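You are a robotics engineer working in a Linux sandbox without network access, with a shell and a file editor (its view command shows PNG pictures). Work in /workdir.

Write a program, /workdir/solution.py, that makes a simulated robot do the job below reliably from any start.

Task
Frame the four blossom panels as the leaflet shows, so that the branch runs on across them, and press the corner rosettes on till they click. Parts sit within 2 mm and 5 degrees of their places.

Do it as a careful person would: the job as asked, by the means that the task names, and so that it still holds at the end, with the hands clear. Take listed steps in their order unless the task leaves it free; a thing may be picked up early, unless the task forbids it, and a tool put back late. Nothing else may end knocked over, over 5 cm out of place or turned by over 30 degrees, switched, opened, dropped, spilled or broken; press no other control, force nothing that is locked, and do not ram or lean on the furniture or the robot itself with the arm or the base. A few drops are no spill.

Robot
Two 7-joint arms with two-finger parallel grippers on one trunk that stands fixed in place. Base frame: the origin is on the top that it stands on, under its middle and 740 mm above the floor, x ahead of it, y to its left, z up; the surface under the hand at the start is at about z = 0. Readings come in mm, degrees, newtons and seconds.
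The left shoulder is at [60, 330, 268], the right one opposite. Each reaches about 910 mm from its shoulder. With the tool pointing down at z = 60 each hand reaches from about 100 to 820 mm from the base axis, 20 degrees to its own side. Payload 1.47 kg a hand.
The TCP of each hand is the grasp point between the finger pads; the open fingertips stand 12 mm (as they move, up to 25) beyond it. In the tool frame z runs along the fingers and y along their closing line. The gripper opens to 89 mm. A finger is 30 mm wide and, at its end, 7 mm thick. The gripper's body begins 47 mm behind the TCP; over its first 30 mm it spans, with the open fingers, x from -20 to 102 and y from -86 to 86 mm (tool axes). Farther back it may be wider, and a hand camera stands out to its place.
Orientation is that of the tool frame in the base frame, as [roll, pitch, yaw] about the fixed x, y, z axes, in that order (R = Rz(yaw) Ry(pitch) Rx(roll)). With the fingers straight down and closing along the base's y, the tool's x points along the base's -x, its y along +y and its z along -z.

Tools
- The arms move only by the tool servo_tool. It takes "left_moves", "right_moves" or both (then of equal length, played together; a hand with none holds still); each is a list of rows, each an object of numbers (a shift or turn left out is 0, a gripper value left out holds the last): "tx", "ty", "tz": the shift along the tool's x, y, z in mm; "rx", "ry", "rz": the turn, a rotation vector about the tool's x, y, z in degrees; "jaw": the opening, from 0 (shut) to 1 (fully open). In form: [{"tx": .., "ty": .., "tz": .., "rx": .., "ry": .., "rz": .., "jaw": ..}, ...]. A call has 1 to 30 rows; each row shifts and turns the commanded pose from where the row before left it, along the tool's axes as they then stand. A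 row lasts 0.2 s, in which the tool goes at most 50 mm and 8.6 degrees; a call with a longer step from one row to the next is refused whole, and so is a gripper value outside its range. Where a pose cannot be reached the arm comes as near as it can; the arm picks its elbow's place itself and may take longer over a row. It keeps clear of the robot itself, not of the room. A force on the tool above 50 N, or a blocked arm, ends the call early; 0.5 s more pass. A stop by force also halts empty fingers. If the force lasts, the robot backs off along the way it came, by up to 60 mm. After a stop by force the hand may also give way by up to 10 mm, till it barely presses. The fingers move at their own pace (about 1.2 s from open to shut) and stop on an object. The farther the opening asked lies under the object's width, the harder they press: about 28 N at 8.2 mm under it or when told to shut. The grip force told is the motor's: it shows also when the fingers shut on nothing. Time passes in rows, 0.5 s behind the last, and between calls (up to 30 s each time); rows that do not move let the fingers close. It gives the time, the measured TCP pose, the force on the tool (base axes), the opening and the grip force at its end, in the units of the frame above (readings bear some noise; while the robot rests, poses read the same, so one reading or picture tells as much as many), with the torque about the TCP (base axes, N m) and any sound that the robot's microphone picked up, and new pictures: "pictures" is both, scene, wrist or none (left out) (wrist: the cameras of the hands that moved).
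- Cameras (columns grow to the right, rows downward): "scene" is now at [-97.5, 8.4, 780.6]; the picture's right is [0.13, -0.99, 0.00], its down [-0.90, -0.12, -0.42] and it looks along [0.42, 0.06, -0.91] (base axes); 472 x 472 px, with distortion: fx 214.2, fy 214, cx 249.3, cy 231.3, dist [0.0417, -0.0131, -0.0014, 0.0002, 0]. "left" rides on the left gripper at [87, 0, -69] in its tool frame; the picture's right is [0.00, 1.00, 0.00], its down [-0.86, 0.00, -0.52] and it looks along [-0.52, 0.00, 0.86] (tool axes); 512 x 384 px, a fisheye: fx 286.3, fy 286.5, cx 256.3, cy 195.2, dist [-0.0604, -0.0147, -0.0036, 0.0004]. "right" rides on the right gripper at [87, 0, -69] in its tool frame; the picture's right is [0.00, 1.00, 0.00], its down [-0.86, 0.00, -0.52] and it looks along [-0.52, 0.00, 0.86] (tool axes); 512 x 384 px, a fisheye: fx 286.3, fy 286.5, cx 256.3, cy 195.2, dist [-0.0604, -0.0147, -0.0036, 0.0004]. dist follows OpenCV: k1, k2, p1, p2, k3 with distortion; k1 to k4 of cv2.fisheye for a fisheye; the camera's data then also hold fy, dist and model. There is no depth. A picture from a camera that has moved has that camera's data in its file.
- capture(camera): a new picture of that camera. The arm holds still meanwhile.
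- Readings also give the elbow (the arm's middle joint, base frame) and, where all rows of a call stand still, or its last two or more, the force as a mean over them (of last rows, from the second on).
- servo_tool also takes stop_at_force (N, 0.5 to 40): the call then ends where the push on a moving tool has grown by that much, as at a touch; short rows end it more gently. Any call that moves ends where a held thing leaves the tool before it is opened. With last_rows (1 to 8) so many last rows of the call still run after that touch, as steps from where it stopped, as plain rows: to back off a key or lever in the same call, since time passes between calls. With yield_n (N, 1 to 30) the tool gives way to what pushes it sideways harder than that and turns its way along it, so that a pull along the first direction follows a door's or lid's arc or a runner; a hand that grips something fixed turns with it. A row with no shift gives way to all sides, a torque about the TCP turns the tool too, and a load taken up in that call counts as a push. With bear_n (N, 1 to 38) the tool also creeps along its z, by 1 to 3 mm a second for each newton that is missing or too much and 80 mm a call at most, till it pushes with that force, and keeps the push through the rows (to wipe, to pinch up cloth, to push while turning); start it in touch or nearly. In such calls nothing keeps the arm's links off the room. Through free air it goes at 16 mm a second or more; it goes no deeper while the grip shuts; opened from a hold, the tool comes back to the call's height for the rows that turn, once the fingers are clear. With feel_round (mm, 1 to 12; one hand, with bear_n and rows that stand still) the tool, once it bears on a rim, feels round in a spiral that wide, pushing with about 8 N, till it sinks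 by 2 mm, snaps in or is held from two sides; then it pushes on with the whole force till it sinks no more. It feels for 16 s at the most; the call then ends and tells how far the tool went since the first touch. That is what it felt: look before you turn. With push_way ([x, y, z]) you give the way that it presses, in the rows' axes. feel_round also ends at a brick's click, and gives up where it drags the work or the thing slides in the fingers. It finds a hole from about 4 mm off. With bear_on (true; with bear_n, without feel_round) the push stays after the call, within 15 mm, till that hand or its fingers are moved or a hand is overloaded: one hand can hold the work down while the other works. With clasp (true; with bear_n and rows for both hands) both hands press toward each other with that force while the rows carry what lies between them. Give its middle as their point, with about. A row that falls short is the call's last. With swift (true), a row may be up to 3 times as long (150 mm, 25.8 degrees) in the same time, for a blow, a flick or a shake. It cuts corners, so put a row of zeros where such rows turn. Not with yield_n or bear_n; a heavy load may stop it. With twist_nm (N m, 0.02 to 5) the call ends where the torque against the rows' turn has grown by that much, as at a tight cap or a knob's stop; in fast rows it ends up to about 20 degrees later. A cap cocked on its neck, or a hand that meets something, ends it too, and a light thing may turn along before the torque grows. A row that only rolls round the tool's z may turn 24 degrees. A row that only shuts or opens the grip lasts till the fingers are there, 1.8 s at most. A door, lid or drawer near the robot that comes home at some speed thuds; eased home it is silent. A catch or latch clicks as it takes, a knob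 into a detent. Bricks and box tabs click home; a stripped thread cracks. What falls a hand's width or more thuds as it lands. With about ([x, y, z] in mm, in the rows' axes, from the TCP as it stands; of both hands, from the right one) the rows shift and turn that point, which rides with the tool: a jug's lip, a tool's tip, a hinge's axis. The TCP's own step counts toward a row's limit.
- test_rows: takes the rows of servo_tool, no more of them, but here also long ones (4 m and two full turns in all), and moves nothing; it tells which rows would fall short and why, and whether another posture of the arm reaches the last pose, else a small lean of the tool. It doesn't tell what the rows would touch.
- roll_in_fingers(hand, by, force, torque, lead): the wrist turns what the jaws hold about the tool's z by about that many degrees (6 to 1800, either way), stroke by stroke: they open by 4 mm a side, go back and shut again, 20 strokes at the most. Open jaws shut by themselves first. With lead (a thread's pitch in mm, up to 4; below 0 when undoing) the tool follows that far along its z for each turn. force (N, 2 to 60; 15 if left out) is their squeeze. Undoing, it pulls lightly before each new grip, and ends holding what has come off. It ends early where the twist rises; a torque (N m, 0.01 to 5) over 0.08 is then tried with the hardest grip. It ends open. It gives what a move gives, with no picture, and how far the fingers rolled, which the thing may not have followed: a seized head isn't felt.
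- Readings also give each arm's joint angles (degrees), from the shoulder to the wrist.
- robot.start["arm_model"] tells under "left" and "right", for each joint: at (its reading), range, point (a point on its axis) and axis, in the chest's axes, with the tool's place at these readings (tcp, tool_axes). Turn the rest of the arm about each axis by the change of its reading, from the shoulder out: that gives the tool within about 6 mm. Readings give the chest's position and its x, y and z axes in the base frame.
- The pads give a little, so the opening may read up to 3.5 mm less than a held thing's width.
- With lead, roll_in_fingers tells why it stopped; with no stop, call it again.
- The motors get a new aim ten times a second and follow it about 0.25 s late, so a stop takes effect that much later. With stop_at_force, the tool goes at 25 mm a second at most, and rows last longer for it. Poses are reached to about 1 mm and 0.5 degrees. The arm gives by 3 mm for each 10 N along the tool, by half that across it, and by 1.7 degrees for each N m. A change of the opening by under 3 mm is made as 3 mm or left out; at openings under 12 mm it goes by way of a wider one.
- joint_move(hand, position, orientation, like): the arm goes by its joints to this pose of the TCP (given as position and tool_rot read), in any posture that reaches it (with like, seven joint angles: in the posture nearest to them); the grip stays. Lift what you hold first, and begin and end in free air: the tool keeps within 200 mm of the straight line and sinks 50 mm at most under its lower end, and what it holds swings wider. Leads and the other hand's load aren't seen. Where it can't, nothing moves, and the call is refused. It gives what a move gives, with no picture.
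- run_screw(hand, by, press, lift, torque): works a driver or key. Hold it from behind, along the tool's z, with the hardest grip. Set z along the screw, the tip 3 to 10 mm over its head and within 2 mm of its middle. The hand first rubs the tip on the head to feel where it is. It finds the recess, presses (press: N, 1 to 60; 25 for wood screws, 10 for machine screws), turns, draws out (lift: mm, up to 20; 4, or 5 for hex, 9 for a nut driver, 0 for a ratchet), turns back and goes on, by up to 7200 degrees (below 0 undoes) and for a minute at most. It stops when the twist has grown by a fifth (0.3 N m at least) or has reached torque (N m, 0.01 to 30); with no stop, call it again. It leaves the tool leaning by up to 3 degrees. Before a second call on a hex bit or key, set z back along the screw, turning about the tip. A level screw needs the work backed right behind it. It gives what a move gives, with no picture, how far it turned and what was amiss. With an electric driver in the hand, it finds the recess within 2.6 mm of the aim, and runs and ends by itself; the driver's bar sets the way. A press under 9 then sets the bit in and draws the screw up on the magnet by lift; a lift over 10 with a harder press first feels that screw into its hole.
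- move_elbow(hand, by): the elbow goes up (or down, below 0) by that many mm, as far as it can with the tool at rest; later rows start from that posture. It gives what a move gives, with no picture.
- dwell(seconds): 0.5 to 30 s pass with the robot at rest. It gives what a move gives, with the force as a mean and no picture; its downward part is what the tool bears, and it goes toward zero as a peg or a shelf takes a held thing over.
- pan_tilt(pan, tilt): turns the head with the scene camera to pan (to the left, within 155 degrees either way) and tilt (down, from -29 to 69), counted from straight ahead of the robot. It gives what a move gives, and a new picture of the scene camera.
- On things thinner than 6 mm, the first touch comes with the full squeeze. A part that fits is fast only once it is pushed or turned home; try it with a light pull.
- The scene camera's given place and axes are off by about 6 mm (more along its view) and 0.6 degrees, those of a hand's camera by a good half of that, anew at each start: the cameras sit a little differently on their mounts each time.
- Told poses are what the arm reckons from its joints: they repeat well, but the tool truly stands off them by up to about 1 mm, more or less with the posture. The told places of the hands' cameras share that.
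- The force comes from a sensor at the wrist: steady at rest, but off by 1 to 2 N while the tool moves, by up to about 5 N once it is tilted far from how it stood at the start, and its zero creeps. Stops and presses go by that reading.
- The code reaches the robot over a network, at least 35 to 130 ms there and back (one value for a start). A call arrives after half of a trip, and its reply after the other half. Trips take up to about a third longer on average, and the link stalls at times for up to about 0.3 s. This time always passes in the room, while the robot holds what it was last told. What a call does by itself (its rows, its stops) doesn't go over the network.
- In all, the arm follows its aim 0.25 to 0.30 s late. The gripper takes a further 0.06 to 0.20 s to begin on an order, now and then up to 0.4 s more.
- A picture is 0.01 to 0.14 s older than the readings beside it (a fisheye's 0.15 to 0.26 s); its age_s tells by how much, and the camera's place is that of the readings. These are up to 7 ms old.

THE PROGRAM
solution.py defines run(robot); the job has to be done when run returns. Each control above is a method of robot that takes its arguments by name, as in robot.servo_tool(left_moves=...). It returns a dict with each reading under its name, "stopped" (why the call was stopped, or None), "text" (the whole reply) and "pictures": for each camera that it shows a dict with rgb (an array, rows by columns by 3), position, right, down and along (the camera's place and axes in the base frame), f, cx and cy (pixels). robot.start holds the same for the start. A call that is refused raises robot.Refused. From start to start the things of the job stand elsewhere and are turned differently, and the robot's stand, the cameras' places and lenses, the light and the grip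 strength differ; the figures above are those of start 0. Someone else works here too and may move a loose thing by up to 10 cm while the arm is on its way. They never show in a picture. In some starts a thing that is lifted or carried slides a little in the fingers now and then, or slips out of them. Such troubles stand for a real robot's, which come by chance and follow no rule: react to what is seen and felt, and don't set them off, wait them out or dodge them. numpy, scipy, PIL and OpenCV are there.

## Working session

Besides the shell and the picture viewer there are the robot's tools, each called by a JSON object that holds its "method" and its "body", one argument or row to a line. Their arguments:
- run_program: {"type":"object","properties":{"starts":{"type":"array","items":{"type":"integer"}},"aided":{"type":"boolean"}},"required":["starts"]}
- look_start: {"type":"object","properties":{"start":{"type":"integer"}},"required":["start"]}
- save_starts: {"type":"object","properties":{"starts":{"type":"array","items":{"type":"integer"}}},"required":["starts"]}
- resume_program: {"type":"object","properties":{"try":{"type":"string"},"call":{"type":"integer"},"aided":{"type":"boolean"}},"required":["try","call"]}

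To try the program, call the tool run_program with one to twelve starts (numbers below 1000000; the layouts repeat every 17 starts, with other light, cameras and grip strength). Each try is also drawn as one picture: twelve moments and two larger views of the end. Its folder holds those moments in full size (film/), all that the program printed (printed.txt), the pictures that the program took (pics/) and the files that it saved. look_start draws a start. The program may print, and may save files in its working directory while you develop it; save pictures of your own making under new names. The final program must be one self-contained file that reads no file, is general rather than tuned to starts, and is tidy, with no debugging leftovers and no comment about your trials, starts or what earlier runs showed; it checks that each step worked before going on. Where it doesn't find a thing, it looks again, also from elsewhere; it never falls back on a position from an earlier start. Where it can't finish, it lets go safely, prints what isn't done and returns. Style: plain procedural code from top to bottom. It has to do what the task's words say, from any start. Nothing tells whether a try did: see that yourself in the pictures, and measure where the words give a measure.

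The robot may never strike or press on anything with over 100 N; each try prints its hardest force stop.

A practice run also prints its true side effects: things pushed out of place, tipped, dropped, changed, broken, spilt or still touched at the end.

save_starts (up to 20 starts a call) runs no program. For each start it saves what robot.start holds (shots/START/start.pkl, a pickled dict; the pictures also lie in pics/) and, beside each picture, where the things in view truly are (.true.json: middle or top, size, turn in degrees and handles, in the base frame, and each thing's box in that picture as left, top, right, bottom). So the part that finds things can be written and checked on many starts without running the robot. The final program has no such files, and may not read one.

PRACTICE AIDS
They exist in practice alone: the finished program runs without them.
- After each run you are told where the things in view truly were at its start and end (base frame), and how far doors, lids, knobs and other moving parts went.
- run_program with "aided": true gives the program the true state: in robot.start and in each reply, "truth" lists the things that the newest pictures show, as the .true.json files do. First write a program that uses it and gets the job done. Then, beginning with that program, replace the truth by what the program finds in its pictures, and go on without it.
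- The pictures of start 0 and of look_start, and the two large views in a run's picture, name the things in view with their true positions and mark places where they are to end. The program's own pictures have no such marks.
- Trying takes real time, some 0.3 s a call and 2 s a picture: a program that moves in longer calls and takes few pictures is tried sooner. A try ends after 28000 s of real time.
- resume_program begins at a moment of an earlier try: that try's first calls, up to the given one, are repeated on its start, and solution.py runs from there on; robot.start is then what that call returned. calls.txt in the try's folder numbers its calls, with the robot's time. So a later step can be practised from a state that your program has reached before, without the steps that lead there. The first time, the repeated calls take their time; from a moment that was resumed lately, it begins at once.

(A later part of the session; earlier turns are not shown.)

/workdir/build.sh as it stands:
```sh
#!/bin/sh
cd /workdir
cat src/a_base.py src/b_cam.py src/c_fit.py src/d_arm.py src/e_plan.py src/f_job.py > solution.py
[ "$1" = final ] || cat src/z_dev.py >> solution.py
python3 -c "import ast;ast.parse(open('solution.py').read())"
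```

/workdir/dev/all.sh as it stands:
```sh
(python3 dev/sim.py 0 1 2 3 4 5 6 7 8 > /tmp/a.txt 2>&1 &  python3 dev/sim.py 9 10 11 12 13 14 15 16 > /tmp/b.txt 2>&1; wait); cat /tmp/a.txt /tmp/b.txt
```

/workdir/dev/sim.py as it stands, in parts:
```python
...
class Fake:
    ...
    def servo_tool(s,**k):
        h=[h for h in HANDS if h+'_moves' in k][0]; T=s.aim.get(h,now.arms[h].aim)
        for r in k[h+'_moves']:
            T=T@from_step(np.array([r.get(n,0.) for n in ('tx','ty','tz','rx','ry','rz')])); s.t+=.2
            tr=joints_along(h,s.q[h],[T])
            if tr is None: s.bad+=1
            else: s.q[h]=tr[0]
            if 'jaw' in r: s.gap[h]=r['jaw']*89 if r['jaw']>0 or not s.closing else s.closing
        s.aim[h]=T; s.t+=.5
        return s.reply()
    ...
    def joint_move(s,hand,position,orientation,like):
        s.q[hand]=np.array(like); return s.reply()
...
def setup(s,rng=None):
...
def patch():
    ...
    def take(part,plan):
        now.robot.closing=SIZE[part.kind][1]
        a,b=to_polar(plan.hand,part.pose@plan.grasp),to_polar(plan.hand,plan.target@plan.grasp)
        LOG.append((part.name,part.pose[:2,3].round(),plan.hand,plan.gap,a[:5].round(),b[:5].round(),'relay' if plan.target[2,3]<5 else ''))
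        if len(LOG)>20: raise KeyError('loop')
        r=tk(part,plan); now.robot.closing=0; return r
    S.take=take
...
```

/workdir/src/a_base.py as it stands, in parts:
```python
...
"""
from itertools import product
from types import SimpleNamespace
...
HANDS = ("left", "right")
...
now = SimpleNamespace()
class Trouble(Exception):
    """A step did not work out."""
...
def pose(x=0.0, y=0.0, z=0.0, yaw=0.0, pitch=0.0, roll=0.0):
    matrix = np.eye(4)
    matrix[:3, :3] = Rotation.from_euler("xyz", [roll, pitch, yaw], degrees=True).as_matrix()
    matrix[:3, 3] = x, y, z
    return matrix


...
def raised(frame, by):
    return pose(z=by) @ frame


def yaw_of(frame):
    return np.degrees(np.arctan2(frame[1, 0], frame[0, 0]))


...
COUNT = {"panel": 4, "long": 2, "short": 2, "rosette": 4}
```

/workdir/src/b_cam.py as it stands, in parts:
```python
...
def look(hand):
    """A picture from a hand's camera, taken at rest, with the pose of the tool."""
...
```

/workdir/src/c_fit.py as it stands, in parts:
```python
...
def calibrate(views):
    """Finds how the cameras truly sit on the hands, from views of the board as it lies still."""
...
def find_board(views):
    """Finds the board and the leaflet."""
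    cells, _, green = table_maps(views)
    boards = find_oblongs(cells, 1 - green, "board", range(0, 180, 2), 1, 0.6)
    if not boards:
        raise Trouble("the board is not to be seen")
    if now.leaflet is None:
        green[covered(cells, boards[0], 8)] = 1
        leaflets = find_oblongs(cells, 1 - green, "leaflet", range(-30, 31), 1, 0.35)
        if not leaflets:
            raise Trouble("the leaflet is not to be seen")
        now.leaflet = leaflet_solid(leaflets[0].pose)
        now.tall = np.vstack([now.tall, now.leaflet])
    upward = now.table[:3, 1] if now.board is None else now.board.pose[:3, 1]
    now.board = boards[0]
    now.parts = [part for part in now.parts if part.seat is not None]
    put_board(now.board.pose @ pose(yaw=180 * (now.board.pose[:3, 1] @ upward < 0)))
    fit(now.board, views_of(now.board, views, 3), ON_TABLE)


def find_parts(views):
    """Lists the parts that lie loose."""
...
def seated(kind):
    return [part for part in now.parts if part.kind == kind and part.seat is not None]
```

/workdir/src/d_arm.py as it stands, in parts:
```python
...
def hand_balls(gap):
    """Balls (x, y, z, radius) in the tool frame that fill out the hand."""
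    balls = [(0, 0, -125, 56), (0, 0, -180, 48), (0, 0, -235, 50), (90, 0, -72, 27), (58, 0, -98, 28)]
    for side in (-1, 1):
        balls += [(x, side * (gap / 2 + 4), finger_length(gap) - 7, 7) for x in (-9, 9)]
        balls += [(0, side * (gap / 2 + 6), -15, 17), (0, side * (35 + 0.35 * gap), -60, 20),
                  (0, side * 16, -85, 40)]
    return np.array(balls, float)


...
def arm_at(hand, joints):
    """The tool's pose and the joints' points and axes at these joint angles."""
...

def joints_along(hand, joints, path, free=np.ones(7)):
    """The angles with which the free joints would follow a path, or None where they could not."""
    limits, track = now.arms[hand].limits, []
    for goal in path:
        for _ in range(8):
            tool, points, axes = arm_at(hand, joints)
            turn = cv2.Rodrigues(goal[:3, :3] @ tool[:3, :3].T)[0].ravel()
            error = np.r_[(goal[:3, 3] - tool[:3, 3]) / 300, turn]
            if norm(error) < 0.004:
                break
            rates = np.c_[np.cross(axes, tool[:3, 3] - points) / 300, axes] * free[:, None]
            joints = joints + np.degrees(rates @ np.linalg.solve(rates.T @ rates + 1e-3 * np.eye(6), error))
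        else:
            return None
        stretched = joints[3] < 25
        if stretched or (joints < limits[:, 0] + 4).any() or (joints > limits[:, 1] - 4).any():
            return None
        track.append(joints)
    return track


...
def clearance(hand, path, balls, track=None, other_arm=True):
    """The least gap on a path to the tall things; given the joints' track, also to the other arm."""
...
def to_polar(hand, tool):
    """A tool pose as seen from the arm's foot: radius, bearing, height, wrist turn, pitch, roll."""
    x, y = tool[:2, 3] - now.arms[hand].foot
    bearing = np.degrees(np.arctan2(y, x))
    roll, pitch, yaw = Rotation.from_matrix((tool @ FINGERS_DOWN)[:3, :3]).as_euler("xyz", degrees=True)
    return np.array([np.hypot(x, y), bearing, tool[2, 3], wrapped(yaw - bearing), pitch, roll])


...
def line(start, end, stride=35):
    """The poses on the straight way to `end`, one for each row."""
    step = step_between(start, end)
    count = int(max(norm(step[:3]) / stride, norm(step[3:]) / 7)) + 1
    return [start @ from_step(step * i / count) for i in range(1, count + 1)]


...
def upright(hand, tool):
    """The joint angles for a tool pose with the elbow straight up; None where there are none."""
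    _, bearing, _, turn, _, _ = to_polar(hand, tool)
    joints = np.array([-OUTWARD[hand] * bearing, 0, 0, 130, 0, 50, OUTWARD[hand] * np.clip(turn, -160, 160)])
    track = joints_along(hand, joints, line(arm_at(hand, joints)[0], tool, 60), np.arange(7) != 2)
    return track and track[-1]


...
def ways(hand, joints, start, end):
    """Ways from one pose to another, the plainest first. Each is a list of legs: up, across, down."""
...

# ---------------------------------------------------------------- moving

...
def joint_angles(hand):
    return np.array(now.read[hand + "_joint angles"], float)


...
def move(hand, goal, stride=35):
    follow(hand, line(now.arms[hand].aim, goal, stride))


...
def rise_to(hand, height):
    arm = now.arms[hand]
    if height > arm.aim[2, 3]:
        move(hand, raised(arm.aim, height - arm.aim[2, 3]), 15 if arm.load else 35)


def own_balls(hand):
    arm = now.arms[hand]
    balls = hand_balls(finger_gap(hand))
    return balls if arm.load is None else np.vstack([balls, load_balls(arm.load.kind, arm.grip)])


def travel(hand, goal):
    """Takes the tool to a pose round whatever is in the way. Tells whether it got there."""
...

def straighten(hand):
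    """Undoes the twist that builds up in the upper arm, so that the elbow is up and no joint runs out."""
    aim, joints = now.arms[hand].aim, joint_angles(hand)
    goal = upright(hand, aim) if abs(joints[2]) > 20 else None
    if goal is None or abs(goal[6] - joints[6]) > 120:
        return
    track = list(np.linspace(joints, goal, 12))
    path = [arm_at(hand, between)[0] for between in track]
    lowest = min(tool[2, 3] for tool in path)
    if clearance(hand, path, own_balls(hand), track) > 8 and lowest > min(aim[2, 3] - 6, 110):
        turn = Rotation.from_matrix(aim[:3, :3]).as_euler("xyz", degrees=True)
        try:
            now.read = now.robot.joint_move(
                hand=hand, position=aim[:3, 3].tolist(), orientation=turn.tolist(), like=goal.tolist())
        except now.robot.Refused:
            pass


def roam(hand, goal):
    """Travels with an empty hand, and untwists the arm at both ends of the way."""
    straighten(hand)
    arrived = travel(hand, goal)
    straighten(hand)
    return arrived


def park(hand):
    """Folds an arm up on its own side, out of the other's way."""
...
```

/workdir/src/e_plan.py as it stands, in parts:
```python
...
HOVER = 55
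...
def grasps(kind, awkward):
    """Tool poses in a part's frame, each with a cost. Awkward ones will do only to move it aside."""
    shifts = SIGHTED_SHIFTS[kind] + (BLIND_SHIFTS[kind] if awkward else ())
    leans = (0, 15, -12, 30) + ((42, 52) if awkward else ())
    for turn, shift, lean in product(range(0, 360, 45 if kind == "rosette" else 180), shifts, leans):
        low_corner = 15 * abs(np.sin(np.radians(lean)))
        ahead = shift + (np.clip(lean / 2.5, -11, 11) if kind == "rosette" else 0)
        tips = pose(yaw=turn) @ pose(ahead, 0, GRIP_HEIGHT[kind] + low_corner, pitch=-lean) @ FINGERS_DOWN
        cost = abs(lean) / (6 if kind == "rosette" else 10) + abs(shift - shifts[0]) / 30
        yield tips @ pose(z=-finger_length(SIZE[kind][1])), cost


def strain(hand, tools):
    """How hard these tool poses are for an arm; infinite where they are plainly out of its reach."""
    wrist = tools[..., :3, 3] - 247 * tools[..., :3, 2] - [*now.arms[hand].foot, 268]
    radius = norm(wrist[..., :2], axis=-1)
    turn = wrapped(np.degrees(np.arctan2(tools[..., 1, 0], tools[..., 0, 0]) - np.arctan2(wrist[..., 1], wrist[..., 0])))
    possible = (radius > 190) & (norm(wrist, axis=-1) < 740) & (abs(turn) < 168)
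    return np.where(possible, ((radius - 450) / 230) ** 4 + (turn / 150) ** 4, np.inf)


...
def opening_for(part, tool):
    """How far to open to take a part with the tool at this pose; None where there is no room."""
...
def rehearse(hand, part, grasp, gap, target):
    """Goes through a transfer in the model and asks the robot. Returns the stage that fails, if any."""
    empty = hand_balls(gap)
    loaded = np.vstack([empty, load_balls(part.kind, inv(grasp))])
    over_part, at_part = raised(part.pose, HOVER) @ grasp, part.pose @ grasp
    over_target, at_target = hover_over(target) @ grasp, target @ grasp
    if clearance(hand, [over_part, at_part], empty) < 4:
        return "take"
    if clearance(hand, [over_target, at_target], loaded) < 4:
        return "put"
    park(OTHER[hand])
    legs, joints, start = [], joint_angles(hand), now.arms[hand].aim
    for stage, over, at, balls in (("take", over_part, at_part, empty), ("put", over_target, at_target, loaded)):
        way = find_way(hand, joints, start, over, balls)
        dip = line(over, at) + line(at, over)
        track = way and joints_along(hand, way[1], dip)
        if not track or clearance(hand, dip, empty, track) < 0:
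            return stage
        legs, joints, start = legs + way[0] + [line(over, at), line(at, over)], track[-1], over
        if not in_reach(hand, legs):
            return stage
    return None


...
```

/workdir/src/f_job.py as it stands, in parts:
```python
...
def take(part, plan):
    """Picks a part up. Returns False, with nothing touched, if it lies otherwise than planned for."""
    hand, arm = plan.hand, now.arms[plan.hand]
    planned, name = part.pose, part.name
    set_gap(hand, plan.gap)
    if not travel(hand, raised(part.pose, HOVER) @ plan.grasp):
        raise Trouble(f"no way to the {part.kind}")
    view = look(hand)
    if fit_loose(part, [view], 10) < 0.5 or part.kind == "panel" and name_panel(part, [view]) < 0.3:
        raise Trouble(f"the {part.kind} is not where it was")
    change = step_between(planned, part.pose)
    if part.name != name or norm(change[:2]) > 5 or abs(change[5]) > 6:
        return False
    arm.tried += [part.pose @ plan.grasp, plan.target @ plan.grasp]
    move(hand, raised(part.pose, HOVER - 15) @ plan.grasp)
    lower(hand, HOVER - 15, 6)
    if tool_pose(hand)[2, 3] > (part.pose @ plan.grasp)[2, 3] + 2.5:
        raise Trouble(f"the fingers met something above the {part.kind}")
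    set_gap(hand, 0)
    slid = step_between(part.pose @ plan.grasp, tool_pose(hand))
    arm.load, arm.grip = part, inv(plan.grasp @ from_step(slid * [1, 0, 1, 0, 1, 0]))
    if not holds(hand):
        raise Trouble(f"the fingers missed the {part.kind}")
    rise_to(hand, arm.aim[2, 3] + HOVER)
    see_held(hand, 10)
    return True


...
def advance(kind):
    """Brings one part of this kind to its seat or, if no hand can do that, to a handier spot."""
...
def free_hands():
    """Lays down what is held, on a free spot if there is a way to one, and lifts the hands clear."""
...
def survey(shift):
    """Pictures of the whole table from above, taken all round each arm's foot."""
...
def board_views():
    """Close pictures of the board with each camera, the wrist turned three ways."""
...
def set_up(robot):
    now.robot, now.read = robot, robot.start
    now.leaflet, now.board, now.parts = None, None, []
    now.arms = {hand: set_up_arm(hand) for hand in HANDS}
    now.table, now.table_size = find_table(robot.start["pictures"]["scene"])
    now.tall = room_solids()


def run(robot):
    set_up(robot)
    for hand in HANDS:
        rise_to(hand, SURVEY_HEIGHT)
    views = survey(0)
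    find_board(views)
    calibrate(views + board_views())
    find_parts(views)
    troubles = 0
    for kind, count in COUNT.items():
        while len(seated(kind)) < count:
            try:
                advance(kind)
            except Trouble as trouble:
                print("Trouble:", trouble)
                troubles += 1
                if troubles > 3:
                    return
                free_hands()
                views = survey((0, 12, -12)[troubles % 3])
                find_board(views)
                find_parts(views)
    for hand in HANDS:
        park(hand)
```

```bash
cd /workdir && cat > dev/t6.py <<'E'
from sim import *
patch()
R=setup(9)
ja=S.joints_along
fw=S.find_way
def find_way(hand,joints,start,end,balls,*a):
    o=fw(hand,joints,start,end,balls,*a)
    print(hand,joints.round(),to_polar(hand,start).round(),to_polar(hand,end).round(),'->',o and o[1].round(), 'clr',round(clearance(hand,[end],balls)))
    return o
for h in HANDS: rise_to(h,330)
survey(0);board_views()
advance('panel')
S.find_way=find_way
print(now.board.pose[:3,3],yaw_of(now.board.pose))
try: advance('panel')
except Trouble as e: print(e)
E
python3 dev/t6.py
```

```text
[336. 272.   0.] -89.00000000000001
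right [ 32.  52.  48.  77. -39.  68. -98.] [643.  63. 101. 118.   0.  -0.] [378.  54.  85. 100.   0.  -0.] -> [ -26.  -17.   82.  146.   27.   40. -120.] clr 104
right [ -22.  -12.   78.  146.   20.   38. -115.] [378.  54.  85. 100.   0.  -0.] [683.  68.  88. -67.   0.  -0.] -> [-85. -65. 125.  60.  49.  76.  47.] clr 119
right [ 32.  52.  48.  77. -39.  68. -98.] [643.  63. 101. 118.   0.  -0.] [378.  54.  85. 100.   0.  -0.] -> [ -26.  -17.   82.  146.   27.   40. -120.] clr 104
right [ -24.  -14.   80.  146.   22.   39. -117.] [378.  54.  85. 100.   0.  -0.] [683.  68.  88. -67.   0.  -0.] -> None clr 119
no way to the panel's seat
```

```bash
cd /workdir && python3 - <<'E'
s=open('src/d_arm.py').read()
old=s[s.index('def straighten(hand):'):s.index('def roam(hand, goal):')]
new='''def straighten(hand):
    """Undoes the twist that builds up in the upper arm, so that the elbow is up and no joint runs out."""
    if abs(joint_angles(hand)[2]) < 20:
        return
    for lift in (0, 40, 90):
        aim = raised(now.arms[hand].aim, lift)
        rise, goal = joints_along(hand, joint_angles(hand), line(now.arms[hand].aim, aim)), upright(hand, aim)
        if rise is None or goal is None or abs(goal[6] - rise[-1][6]) > 120:
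            return
        track = list(np.linspace(rise[-1], goal, 12))
        path = [arm_at(hand, between)[0] for between in track]
        if clearance(hand, path, own_balls(hand), track) > 8 and min(tool[2, 3] for tool in path) > 95:
            rise_to(hand, aim[2, 3])
            turn = Rotation.from_matrix(aim[:3, :3]).as_euler("xyz", degrees=True)
            with suppress(now.robot.Refused):
                now.read = now.robot.joint_move(
                    hand=hand, position=aim[:3, 3].tolist(), orientation=turn.tolist(), like=goal.tolist())
            return


'''
s=s.replace(old,new)
s=s.replace('''def joints_along(hand, joints, path, free=np.ones(7)):
    """The angles with which the free joints would follow a path, or None where they could not."""''','''def joints_along(hand, joints, path, spare=0, free=np.ones(7)):
    """The angles with which the free joints would follow a path, or None where they could not."""''')
s=s.replace('''        stretched = joints[3] < 25
        if stretched or (joints < limits[:, 0] + 4).any() or (joints > limits[:, 1] - 4).any():
            return None''','''        stretched = joints[3] < 25 + spare
        if stretched or min((joints - limits[:, 0]).min(), (limits[:, 1] - joints).min()) < 3 + spare:
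            return None''')
s=s.replace("line(arm_at(hand, joints)[0], tool, 60), np.arange(7) != 2)","line(arm_at(hand, joints)[0], tool, 60), free=np.arange(7) != 2)")
old=s[s.index('def find_way('):s.index('# ---------------------------------------------------------------- moving')]
new='''def find_way(hand, joints, start, end, balls, spare=0):
    """The first way that is free and in reach, with the joint angles at its end; else None.

    With `spare`, it keeps that many more mm from obstacles and degrees from the joints' limits."""
    if clearance(hand, [end], balls) < 1 + spare:
        return None
    margin = min(16, clearance(hand, [start, end], balls) - 6) + spare
    link_margin = min(margin, min(2, clearance(hand, [start], balls, [joints]) - 6) + spare)
    tries = 0
    for legs in ways(hand, joints, start, end):
        path = sum(legs, [])
        if clearance(hand, path, balls) < margin:
            continue
        track = joints_along(hand, joints, path, spare)
        if track is not None and clearance(hand, path, balls, track) >= link_margin:
            return legs, track[-1]
        tries += 1
        if tries == (9 if spare else 25):
            break
    return None


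'''
s=s.replace(old,new)
open('src/d_arm.py','w').write(s)
s=open('src/a_base.py').read()
s=s.replace("from itertools import product","from contextlib import suppress\nfrom itertools import product")
open('src/a_base.py','w').write(s)
s=open('src/e_plan.py').read()
s=s.replace("((42, 52) if awkward","((-24, 42, 52) if awkward")
s=s.replace("way = find_way(hand, joints, start, over, balls)","way = find_way(hand, joints, start, over, balls, spare=3)")
open('src/e_plan.py','w').write(s)
s=open('src/f_job.py').read()
s=s.replace('''    if not travel(hand, raised(part.pose, HOVER) @ plan.grasp):
        raise Trouble(f"no way to the {part.kind}")
    view = look(hand)
''','''    over_part = raised(part.pose, HOVER) @ plan.grasp
    if not roam(hand, over_part):
        raise Trouble(f"no way to the {part.kind}")
    move(hand, over_part)
    view = look(hand)
''')
s=s.replace('''    if part.name != name or norm(change[:2]) > 5 or abs(change[5]) > 6:
        return False
    arm.tried += [part.pose @ plan.grasp, plan.target @ plan.grasp]
''','''    if part.name != name or norm(change[:2]) > 5 or abs(change[5]) > 6:
        return False
    arm.tried += [part.pose @ plan.grasp, plan.target @ plan.grasp]
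    if rehearse(hand, part, plan.grasp, plan.gap, plan.target):
        return False
''')
open('src/f_job.py','w').write(s)
s=open('src/c_fit.py').read()
s=s.replace('''range(0, 180, 2), 1, 0.6)''','''range(0, 180, 2), 1, 0.4)''')
open('src/c_fit.py','w').write(s)
E
./build.sh final; sh dev/all.sh | grep -E "cpu|relay|Error"
```

```text
0 (10, 6) cpu 10 sim 464 bad 0 
1 (10, 6) cpu 3 sim 500 bad 0 
2 (10, 6) cpu 8 sim 466 bad 0 
3 (10, 6) cpu 3 sim 491 bad 0 
4 (10, 6) cpu 19 sim 546 bad 0 
     rosette [ 135. -412.] right 39 [ 114.  -45.   31. -118.  -42.] [429. -52.  31.  37. -42.] relay
5 (10, 6) cpu 10 sim 562 bad 0 
6 (10, 5) cpu 14 sim 544 bad 16 
7 (10, 6) cpu 5 sim 514 bad 0 FAIL KeyError('loop')
     white [ 668. -325.] right 61 [616.   0.  33. -10. -15.] [468.  42.  33. -71. -15.] relay
8 (10, 6) cpu 3 sim 532 bad 0 
     pink [109. -14.] right 61 [373.  79.  32. -11.  12.] [344.  70.  32.  19.  12.] relay
9 (9, 6) cpu 10 sim 511 bad 20 
10 (7, 6) cpu 17 sim 457 bad 0 
11 (10, 6) cpu 11 sim 543 bad 0 
     short [139. 351.] left 39 [ 121.   47.   40. -140.  -30.] [373.  28.  40. -58. -30.] relay
     short [139. 351.] left 39 [110.  42.  40.  45.  24.] [400.  25.  40.   5.  24.] relay
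12 (10, 6) cpu 3 sim 463 bad 0 
13 (10, 6) cpu 3 sim 487 bad 0 
14 (7, 6) cpu 12 sim 409 bad 0 FAIL Trouble('no rosette found that a hand can take')
15 (10, 6) cpu 3 sim 470 bad 0 
16 (10, 6) cpu 3 sim 511 bad 0 
     red [ 616. -153.] left 61 [684. -44.  34.  33. -30.] [619. -52.  34. -38. -30.] relay
```

```bash
cd /workdir && sed -i 's/r=tk(part,plan); now.robot.closing=0; return r/r=tk(part,plan); now.robot.closing=0\n        if not r: LOG[-1]=LOG[-1][:-1]+(LOG[-1][-1]+" REDO "+str(joint_angles(plan.hand).round()),)\n        return r/; s/if tr is None: s.bad+=1/if tr is None: s.bad+=1; LOG.append(("bad",h,s.q[h].round(),0,to_polar(h,T).round(),[0],"bad")) if s.bad==1 else 0/; s/len(LOG)>20/len(LOG)>30/' dev/sim.py && (python3 dev/sim.py 6 7 & python3 dev/sim.py 9 11 >/tmp/b.txt; wait; cat /tmp/b.txt)
```

```text
6 (10, 5) cpu 13 sim 544 bad 16 
     short [304. 576.] left 39 [357.  44.  39. -39.  12.] [222. -25.  51. -67.  12.] 
     bad left [ 24. -35.   0. 178.   0.  37. 114.] 0 [219. -24.  64. 114.   0.  -0.] [0] bad
     rosette [ 281. -276.] left 39 [645. -70.  27. 153.   0.] [205.   2.  59.  19.   0.]  REDO [ 70.  43.   0.  79.   0.  58. 153.]
     rosette [ 281. -276.] left 39 [ 645.  -70.   27. -117.    0.] [205.   2.  59. -26.   0.]  REDO [  70.   43.    0.   80.    0.   58. -117.]
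     rosette [ 281. -276.] left 39 [645. -70.  27.  18.   0.] [205.   2.  59.  64.   0.]  REDO [70. 43.  0. 79.  0. 58. 18.]
     rosette [ 281. -276.] left 39 [645. -70.  27. 108.   0.] [205.   2.  59. -71.   0.] 
7 (10, 6) cpu 7 sim 626 bad 0 
     blue [ 189. -491.] right 61 [207. -51.  32. -53.  12.] [313.  34.  41.  29.  12.] 
     pink [ 253. -321.] left 61 [681. -72.  30. -98.   0.] [442. -69.  39. -48.   0.] 
     white [ 668. -325.] right 61 [572.   1.  32. 169.  12.] [311.  69.  41.  -6.  12.]  REDO [  15.   23.  -13.  116.    5.   30. -171.]
     white [ 668. -325.] right 61 [616.   0.  33. -10. -15.] [468.  42.  33. -71. -15.] relay
     short [274. 385.] left 39 [232.  16.  39.  30.  12.] [398. -83.  51. -34.  12.] 
     rosette [ 271. -403.] right 39 [223. -19.  27. 123.   0.] [267.  17.  59. -21.   0.]  REDO [ -19.  -38.    0.  176.   -0.   42. -123.]
     rosette [ 271. -403.] right 39 [223. -19.  27. -12.   0.] [267.  17.  59.  24.   0.]  REDO [-19. -38.   0. 176.  -0.  42.  12.]
     rosette [ 271. -403.] right 39 [ 223.  -19.   27. -147.    0.] [267.  17.  59. -66.  -0.]  REDO [-19. -38.   0. 176.  -0.  42. 147.]
     rosette [ 271. -403.] right 39 [223. -19.  27.  33.   0.] [267.  17.  59.  69.   0.]  REDO [-19. -38.   0. 176.  -0.  42. -33.]
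     rosette [ 271. -403.] right 39 [ 223.  -19.   27. -102.    0.] [ 267.   17.   59. -111.    0.]  REDO [-19. -38.   0. 176.  -0.  42. 102.]
     rosette [ 271. -403.] right 39 [223. -19.  27.  78.   0.] [267.  17.  59. 114.   0.]  REDO [-19. -38.   0. 176.  -0.  42. -78.]
     rosette [ 271. -403.] right 39 [223. -19.  27. -57.   0.] [267.  17.  59. -21.   0.]  REDO [-19. -38.   0. 176.  -0.  42.  57.]
     rosette [ 271. -403.] right 39 [223. -19.  27.  78.   0.] [267.  17.  59.  24.   0.]  REDO [-19. -38.   0. 176.  -0.  42. -78.]
     rosette [ 271. -403.] right 39 [223. -19.  27. -57.   0.] [199.  85.  59. -45.   0.]  REDO [-19. -38.   0. 176.  -0.  42.  57.]
     rosette [ 271. -403.] right 39 [223. -19.  27. 123.   0.] [267.  17.  59. -66.   0.]  REDO [ -19.  -38.    0.  176.   -0.   42. -123.]
     rosette [ 271. -403.] right 39 [223. -19.  27. -12.   0.] [199.  85.  59.  45.  -0.]  REDO [-19. -38.   0. 176.  -0.  42.  12.]
     rosette [ 271. -403.] right 39 [223. -19.  27. 168.   0.] [267.  17.  59.  69.   0.]  REDO [ -19.  -38.    0.  176.   -0.   42. -168.]
     rosette [ 271. -403.] right 39 [223. -19.  27.  33.   0.] [199.  85.  59. -90.   0.]  REDO [-19. -38.   0. 176.  -0.  42. -33.]
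     rosette [ 271. -403.] right 39 [ 223.  -19.   27. -102.    0.] [199.  85.  59.  90.   0.]  REDO [-19. -38.   0. 176.  -0.  42. 102.]
     rosette [ 271. -403.] right 39 [ 223.  -19.   30. -103.  -15.] [ 267.   17.   62. -111.  -15.] 
9 (9, 6) cpu 9 sim 511 bad 20 
     red [509.  30.] right 61 [563.  40.  30. -45.   0.] [643.  63.  39. 118.   0.] 
     pink [266. -17.] right 61 [378.  54.  30. 100.   0.] [683.  68.  39. -67.   0.] 
     white [551. -98.] left 61 [645. -43.  30.  72.   0.] [259.   8.  39.  -7.   0.] 
     long [309. 457.] left 39 [330.  23.  39. -21.  12.] [221. -31.  51. -58.  12.] 
     bad left [ 30. -45.  -0. 175.  -0.  50. 120.] 0 [217. -30.  68. 120.   0.  -0.] [0] bad
     rosette [ 89. -96.] left 39 [427. -86.  30. -12.  12.] [201.  22.  62.   2.  12.] 
11 (10, 6) cpu 10 sim 543 bad 0 
     pink [ 100. -189.] left 61 [518. -84.  32.  99.  12.] [ 417.  -53.   41. -130.   12.] 
     blue [ 197. -328.] left 61 [672. -78.  32. 102.  12.] [528. -60.  41.  57.  12.] 
     short [139. 351.] left 39 [ 121.   47.   40. -140.  -30.] [373.  28.  40. -58. -30.] relay REDO [ -66.  -37.    0.  172.   11.   73. -165.]
     short [139. 351.] left 39 [110.  42.  40.  45.  24.] [400.  25.  40.   5.  24.] relay
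     rosette [ 530. -289.] right 39 [472.   5.  30. -68.  12.] [385.  24.  62.  -5.  12.] 
```

```bash
cd /workdir && sed -i 's/possible = (radius > 190) & (norm(wrist, axis=-1) < 740) & (abs(turn) < 168)/possible = (radius > 190) \& (abs(norm(wrist, axis=-1) - 488) < 252) \& (abs(turn) < 165)/' src/e_plan.py && ./build.sh final && cat > dev/t6.py <<'E'
from sim import *
patch()
R=setup(14)
for h in HANDS: rise_to(h,330)
survey(0);board_views()
print([(p.name,p.pose[:2,3].round(),round(yaw_of(p.pose))) for p in now.parts],now.board.pose[:3,3],yaw_of(now.board.pose))
part=min(now.parts,key=lambda p:norm(p.pose[:2,3]-[76,-53]))
for (g,c),h in product(list(grasps('rosette',True)),HANDS):
    T=part.pose@g
    st=strain(h,T)
    if not np.isfinite(st): continue
    gap=opening_for(part,T)
    cl=clearance(h,[T,raised(T,HOVER)],hand_balls(gap or 39))
    if cl>-8:
        up=upright(h,T)
        print(h,to_polar(h,T).round(),'strain %.1f'%st,gap,'clr %.0f'%cl,up is not None and (up.round(),round(clearance(h,[T],hand_balls(39),[up],False))))
E
python3 dev/t6.py
```

```text
[('white', array([ 211., -124.]), -68), ('pink', array([245.,  39.]), -49), ('red', array([ 377., -127.]), 121), ('blue', array([ 77., 142.]), 67), ('long', array([578., 284.]), -50), ('short', array([761., 499.]), -73), ('long', array([558., 400.]), 142), ('short', array([700., 376.]), -57), ('rosette', array([ 302., -291.]), 78), ('rosette', array([  45., -125.]), 128), ('rosette', array([ 76., -53.]), -54), ('rosette', array([137.,  -2.]), -164)] [357. 242.   0.] -64.0
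left [384. -88.  31.  33.  24.  -0.] strain 0.0 39 clr 3 (array([ 82.,  19.,   0., 127.,  13.,  56.,  18.]), 3)
left [ 385.  -88.   31. -147.  -30.   -0.] strain 1.1 39 clr 4 (array([  81.,   24.,    0.,  121.,   14.,   64., -163.]), 4)
left [ 388.  -87.   31. -147.  -42.   -0.] strain 1.2 39 clr 9 (array([  78.,   33.,    0.,  109.,   16.,   78., -165.]), 9)
left [ 391.  -87.   29. -148.  -52.   -0.] strain 1.3 39 clr 10 (array([  76.,   42.,    0.,   98.,   17.,   90., -166.]), 10)
left [ 385.  -86.   29. -103.  -52.   -0.] strain 0.5 39 clr -7 (array([  65.,   29.,    0.,  123.,   43.,   71., -156.]), 10)
right [277.  85.  29.  86. -52.  -0.] strain 0.5 39 clr -7 (array([  54.,   12.,    0.,  151.,   54.,   61., -163.]), 10)
left [384. -88.  30. -12.  12.  -0.] strain 0.0 39 clr -6 (array([ 89.,  13.,   0., 136.,  -3.,  43.,  -8.]), -6)
left [384. -88.  31. -12.  24.  -0.] strain 0.0 39 clr -1 (array([ 90.,  21.,   0., 124.,  -5.,  59.,  -7.]), 9)
```

```bash
cd /workdir && python3 - <<'E'
s=open('src/d_arm.py').read()
s=s.replace('''        balls += [(0, side * (gap / 2 + 6), -15, 17), (0, side * (35 + 0.35 * gap), -60, 20),
                  (0, side * 16, -85, 40)]''','''        balls += [(0, side * (gap / 2 + 6), -15, 17), (0, side * (35 + 0.35 * gap), -60, 20), (0, side * 18, -64, 22)]
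        balls += [(x, side * 26, -94, 26) for x in (-15, 15)]''')
s=s.replace("balls = [(0, 0, -125, 56),","balls = [(0, 0, -132, 54),")
open('src/d_arm.py','w').write(s)
E
./build.sh final; python3 dev/t6.py; sh dev/all.sh | grep -E "cpu|relay|Error|bad|REDO"
```

```text
[('white', array([ 211., -124.]), -68), ('pink', array([245.,  39.]), -49), ('red', array([ 377., -127.]), 121), ('blue', array([ 77., 142.]), 67), ('long', array([578., 284.]), -50), ('short', array([761., 499.]), -73), ('long', array([558., 400.]), 142), ('short', array([700., 376.]), -57), ('rosette', array([ 302., -291.]), 78), ('rosette', array([  45., -125.]), 128), ('rosette', array([ 76., -53.]), -54), ('rosette', array([137.,  -2.]), -164)] [357. 242.   0.] -64.0
left [383. -88.  27.  33.   0.  -0.] strain 0.0 39 clr -8 (array([ 88.,   8.,   0., 147.,   0.,  25.,  33.]), -8)
right [ 277.   87.   27. -141.    0.   -0.] strain 1.1 39 clr -8 (array([ 87.,  -9.,   0., 168.,  -0.,  21., 141.]), -8)
left [384. -88.  30.  33.  12.  -0.] strain 0.0 39 clr -3 (array([ 85.,  12.,   0., 137.,   9.,  41.,  23.]), -3)
right [ 277.   87.   30. -141.   12.   -0.] strain 1.3 39 clr -3 (array([ 90., -12.,   0., 173.,  37.,  11., 108.]), -3)
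left [384. -88.  31.  33.  24.  -0.] strain 0.0 39 clr 10 (array([ 82.,  19.,   0., 127.,  13.,  56.,  18.]), 14)
left [ 385.  -88.   31. -147.  -30.   -0.] strain 1.1 39 clr 4 (array([  81.,   24.,    0.,  121.,   14.,   64., -163.]), 4)
left [ 388.  -87.   31. -147.  -42.   -0.] strain 1.2 39 clr 9 (array([  78.,   33.,    0.,  109.,   16.,   78., -165.]), 9)
left [ 391.  -87.   29. -148.  -52.   -0.] strain 1.3 39 clr 10 (array([  76.,   42.,    0.,   98.,   17.,   90., -166.]), 10)
left [ 385.  -86.   29. -103.  -52.   -0.] strain 0.5 39 clr -7 (array([  65.,   29.,    0.,  123.,   43.,   71., -156.]), 10)
right [277.  85.  29.  86. -52.  -0.] strain 0.5 39 clr -7 (array([  54.,   12.,    0.,  151.,   54.,   61., -163.]), 10)
left [384. -88.  30. -12.  12.  -0.] strain 0.0 39 clr -2 (array([ 89.,  13.,   0., 136.,  -3.,  43.,  -8.]), -2)
left [384. -88.  31. -12.  24.  -0.] strain 0.0 39 clr -1 (array([ 90.,  21.,   0., 124.,  -5.,  59.,  -7.]), 9)
0 (10, 6) cpu 3 sim 481 bad 0 
     rosette [  63. -172.] left 39 [502. -90.  27.  58.   0.] [551. -58.  27.  -2.   0.] relay
1 (10, 6) cpu 3 sim 500 bad 0 
2 (10, 6) cpu 13 sim 487 bad 0 
     rosette [ 139. -256.] left 39 [591. -82.  31. 139.  24.] [ 527.  -75.   31. -105.   24.] relay
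3 (10, 6) cpu 3 sim 491 bad 0 
4 (10, 6) cpu 16 sim 556 bad 0 
     pink [ 169. -242.] right 61 [ 150.   44.   34. -130.  -30.] [328.  54.  43.  35. -30.]  REDO [-93.  32. 155. 169. -26.  72. 170.]
     pink [ 169. -242.] left 61 [527. -78.  33.  -8. -15.] [ 588.  -68.   33. -112.  -15.] relay
     rosette [ 135. -412.] right 39 [ 114.  -45.   31. -118.  -42.] [429. -52.  31.  37. -42.] relay
5 (10, 6) cpu 3 sim 473 bad 0 
6 (10, 5) cpu 3 sim 484 bad 0 
7 (10, 6) cpu 2 sim 507 bad 0 
     white [ 668. -325.] right 61 [590.   1.  30. -11.   0.] [461.  45.  30. -74.   0.] relay
8 (10, 6) cpu 3 sim 532 bad 0 
     pink [109. -14.] right 61 [373.  79.  32. -11.  12.] [344.  70.  32.  19.  12.] relay
9 (9, 6) cpu 3 sim 488 bad 0 
10 (7, 6) cpu 10 sim 464 bad 0 
     white [ 203. -307.] right 61 [150.  10.  34.  18.  24.] [222.  22.  34. -37.  24.] relay
11 (10, 6) cpu 10 sim 538 bad 0 
     short [139. 351.] left 39 [ 102.   38.   40. -131.  -42.] [404.   5.  40.  55. -42.] relay REDO [ -68.  -26.    0.  169.   13.   78. -168.]
     short [139. 351.] left 39 [ 102.   38.   40. -131.  -42.] [387.  25.  40. -55. -42.] relay
12 (10, 6) cpu 3 sim 463 bad 0 
13 (10, 6) cpu 3 sim 487 bad 0 
     short [265. 389.] left 39 [237.  15.  36. -11.   0.] [381. -21.  48.  10.   0.]  REDO [-15. -36.   0. 173.  -0.  43. -11.]
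14 (7, 6) cpu 6 sim 471 bad 0 
     rosette [ 76. -53.] left 39 [384. -88.  31.  33.  24.] [317. -69.  31. -36.  24.] relay
15 (10, 6) cpu 2 sim 465 bad 0 
16 (10, 6) cpu 3 sim 508 bad 0 
     red [ 616. -153.] left 61 [684. -44.  34.  33. -30.] [619. -52.  34. -38. -30.] relay
```

```bash
cd /workdir && python3 - <<'E'
s=open('src/f_job.py').read()
old=s[s.index('def run(robot):'):]
new='''def take_stock(attempt):
    """Frees the hands and finds the board and the parts afresh, each time from somewhat other places."""
    free_hands()
    views = survey((0, 12, -12)[attempt % 3])
    find_board(views)
    if not now.calibrated:
        calibrate(views + board_views())
        now.calibrated = True
    find_parts(views)


def run(robot):
    set_up(robot)
    troubles, known = 0, False
    for _ in range(60):
        missing = [kind for kind, count in COUNT.items() if len(seated(kind)) < count]
        if not missing or troubles > 5:
            break
        try:
            if not known:
                take_stock(troubles)
            advance(missing[0])
            known = True
        except Trouble as trouble:
            print("Trouble:", trouble)
            troubles, known = troubles + 1, False
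    with suppress(Trouble):
        free_hands()
        for hand in HANDS:
            park(hand)
    for kind, count in COUNT.items():
        if len(seated(kind)) < count:
            print(f"Not done: {count - len(seated(kind))} of {count} {kind} parts are not in place.")
'''
s=s.replace(old,new)
s=s.replace("now.leaflet, now.board, now.parts = None, None, []","now.leaflet, now.board, now.parts, now.calibrated = None, None, [], False")
open('src/f_job.py','w').write(s)
E
./build.sh
```

```text
(no output)
```

{"method": "run_program", "body": {
  "starts": [105,102],
  "aided": true
}}

```text
start 105: the program ran to its end; ended at 1031 s after 762 calls; force stops 0; side effects: none; picture: runs/016_start105/film.png
truly, at the start (base frame, mm): frame back board middle [331.0, -13.0, 20.0], turned -14.0 degrees; white blossom panel middle [477.0, -487.0, 9.0], turned -111.0 degrees; pink blossom panel middle [250.0, -224.0, 9.0], turned -62.0 degrees; red blossom panel middle [425.0, -218.0, 9.0], turned 87.0 degrees; blue blossom panel middle [526.0, -329.0, 9.0], turned 129.0 degrees; long gilt moulding middle [341.0, 179.0, 10.0], turned -3.0 degrees; short gilt moulding middle [385.0, 464.0, 10.0], turned -17.0 degrees; long gilt moulding middle [297.0, 254.0, 10.0], turned 8.0 degrees; short gilt moulding middle [394.0, 349.0, 10.0], turned 8.0 degrees; corner rosette middle [282.0, -312.0, 8.0], turned -149.0 degrees; corner rosette middle [408.0, -291.0, 8.0], turned 89.0 degrees; corner rosette middle [600.0, -229.0, 8.0], turned -73.0 degrees; corner rosette middle [349.0, -346.0, 8.0], turned -58.0 degrees; leaflet middle [663.0, 58.0, 133.0], turned -90.0 degrees
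truly, at the end (base frame, mm): frame back board middle [330.0, -13.0, 20.0], turned -15.0 degrees; white blossom panel middle [240.0, 10.0, 18.0], turned -15.0 degrees; pink blossom panel middle [300.0, -6.0, 18.0], turned -15.0 degrees; red blossom panel middle [359.0, -20.0, 18.0], turned -14.0 degrees; blue blossom panel middle [419.0, -39.0, 18.0], turned -14.0 degrees; long gilt moulding middle [307.0, -98.0, 22.0], turned -15.0 degrees; short gilt moulding middle [385.0, 464.0, 10.0], turned -17.0 degrees; long gilt moulding middle [232.0, -171.0, 10.0], turned -180.0 degrees; short gilt moulding middle [394.0, 349.0, 10.0], turned 8.0 degrees; corner rosette middle [282.0, -312.0, 8.0], turned -149.0 degrees; corner rosette middle [408.0, -291.0, 8.0], turned 89.0 degrees; corner rosette middle [600.0, -229.0, 8.0], turned -73.0 degrees; corner rosette middle [349.0, -346.0, 8.0], turned -58.0 degrees
Trouble: the fingers missed the panel
Trouble: the long does not lie in its seat
Trouble: the board is not where it was
Trouble: the board is not where it was
Trouble: the long will not go in
Trouble: the long will not go in
Not done: 2 of 2 long parts are not in place.
Not done: 2 of 2 short parts are not in place.
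Not done: 4 of 4 rosette parts are not in place.
 1031 v154 END cpu 55 {'panel': 4, 'long': 0, 'short': 0, 'rosette': 0}

start 102: the program ran to its end; ended at 993 s after 723 calls; force stops 0; side effects: none; picture: runs/016_start102/film.png
truly, at the start (base frame, mm): frame back board middle [266.0, 78.0, 20.0], turned -93.0 degrees; white blossom panel middle [507.0, -244.0, 9.0], turned -65.0 degrees; pink blossom panel middle [294.0, -148.0, 9.0], turned -101.0 degrees; red blossom panel middle [458.0, 55.0, 9.0], turned -4.0 degrees; blue blossom panel middle [487.0, -407.0, 9.0], turned 150.0 degrees; long gilt moulding middle [302.0, 278.0, 10.0], turned -3.0 degrees; short gilt moulding middle [351.0, 408.0, 10.0], turned 180.0 degrees; long gilt moulding middle [274.0, 360.0, 10.0], turned -3.0 degrees; short gilt moulding middle [339.0, 559.0, 10.0], turned 98.0 degrees; corner rosette middle [270.0, -314.0, 8.0], turned 31.0 degrees; corner rosette middle [63.0, -172.0, 8.0], turned -54.0 degrees; corner rosette middle [159.0, -206.0, 8.0], turned -160.0 degrees; corner rosette middle [331.0, -226.0, 8.0], turned 110.0 degrees; leaflet middle [665.0, 125.0, 133.0], turned -89.0 degrees
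truly, at the end (base frame, mm): frame back board middle [264.0, 78.0, 20.0], turned -93.0 degrees; white blossom panel middle [270.0, 171.0, 18.0], turned -94.0 degrees; pink blossom panel middle [266.0, 108.0, 18.0], turned -93.0 degrees; red blossom panel middle [263.0, 47.0, 18.0], turned -93.0 degrees; blue blossom panel middle [256.0, -15.0, 18.0], turned -93.0 degrees; long gilt moulding middle [176.0, 84.0, 22.0], turned -93.0 degrees; short gilt moulding middle [351.0, 408.0, 10.0], turned 180.0 degrees; long gilt moulding middle [409.0, 23.0, 10.0], turned -90.0 degrees; short gilt moulding middle [339.0, 559.0, 10.0], turned 98.0 degrees; corner rosette middle [270.0, -314.0, 8.0], turned 31.0 degrees; corner rosette middle [63.0, -172.0, 8.0], turned -54.0 degrees; corner rosette middle [159.0, -206.0, 8.0], turned -160.0 degrees; corner rosette middle [331.0, -226.0, 8.0], turned 110.0 degrees
Trouble: the panel will not go in
Trouble: the long does not sit in the fingers as it should
Trouble: the board is not where it was
Trouble: the board is not where it was
Trouble: the long does not sit in the fingers as it should
Trouble: the board is not where it was
Not done: 1 of 2 long parts are not in place.
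Not done: 2 of 2 short parts are not in place.
Not done: 4 of 4 rosette parts are not in place.
  993 v134 END cpu 48 {'panel': 4, 'long': 1, 'short': 0, 'rosette': 0}
```

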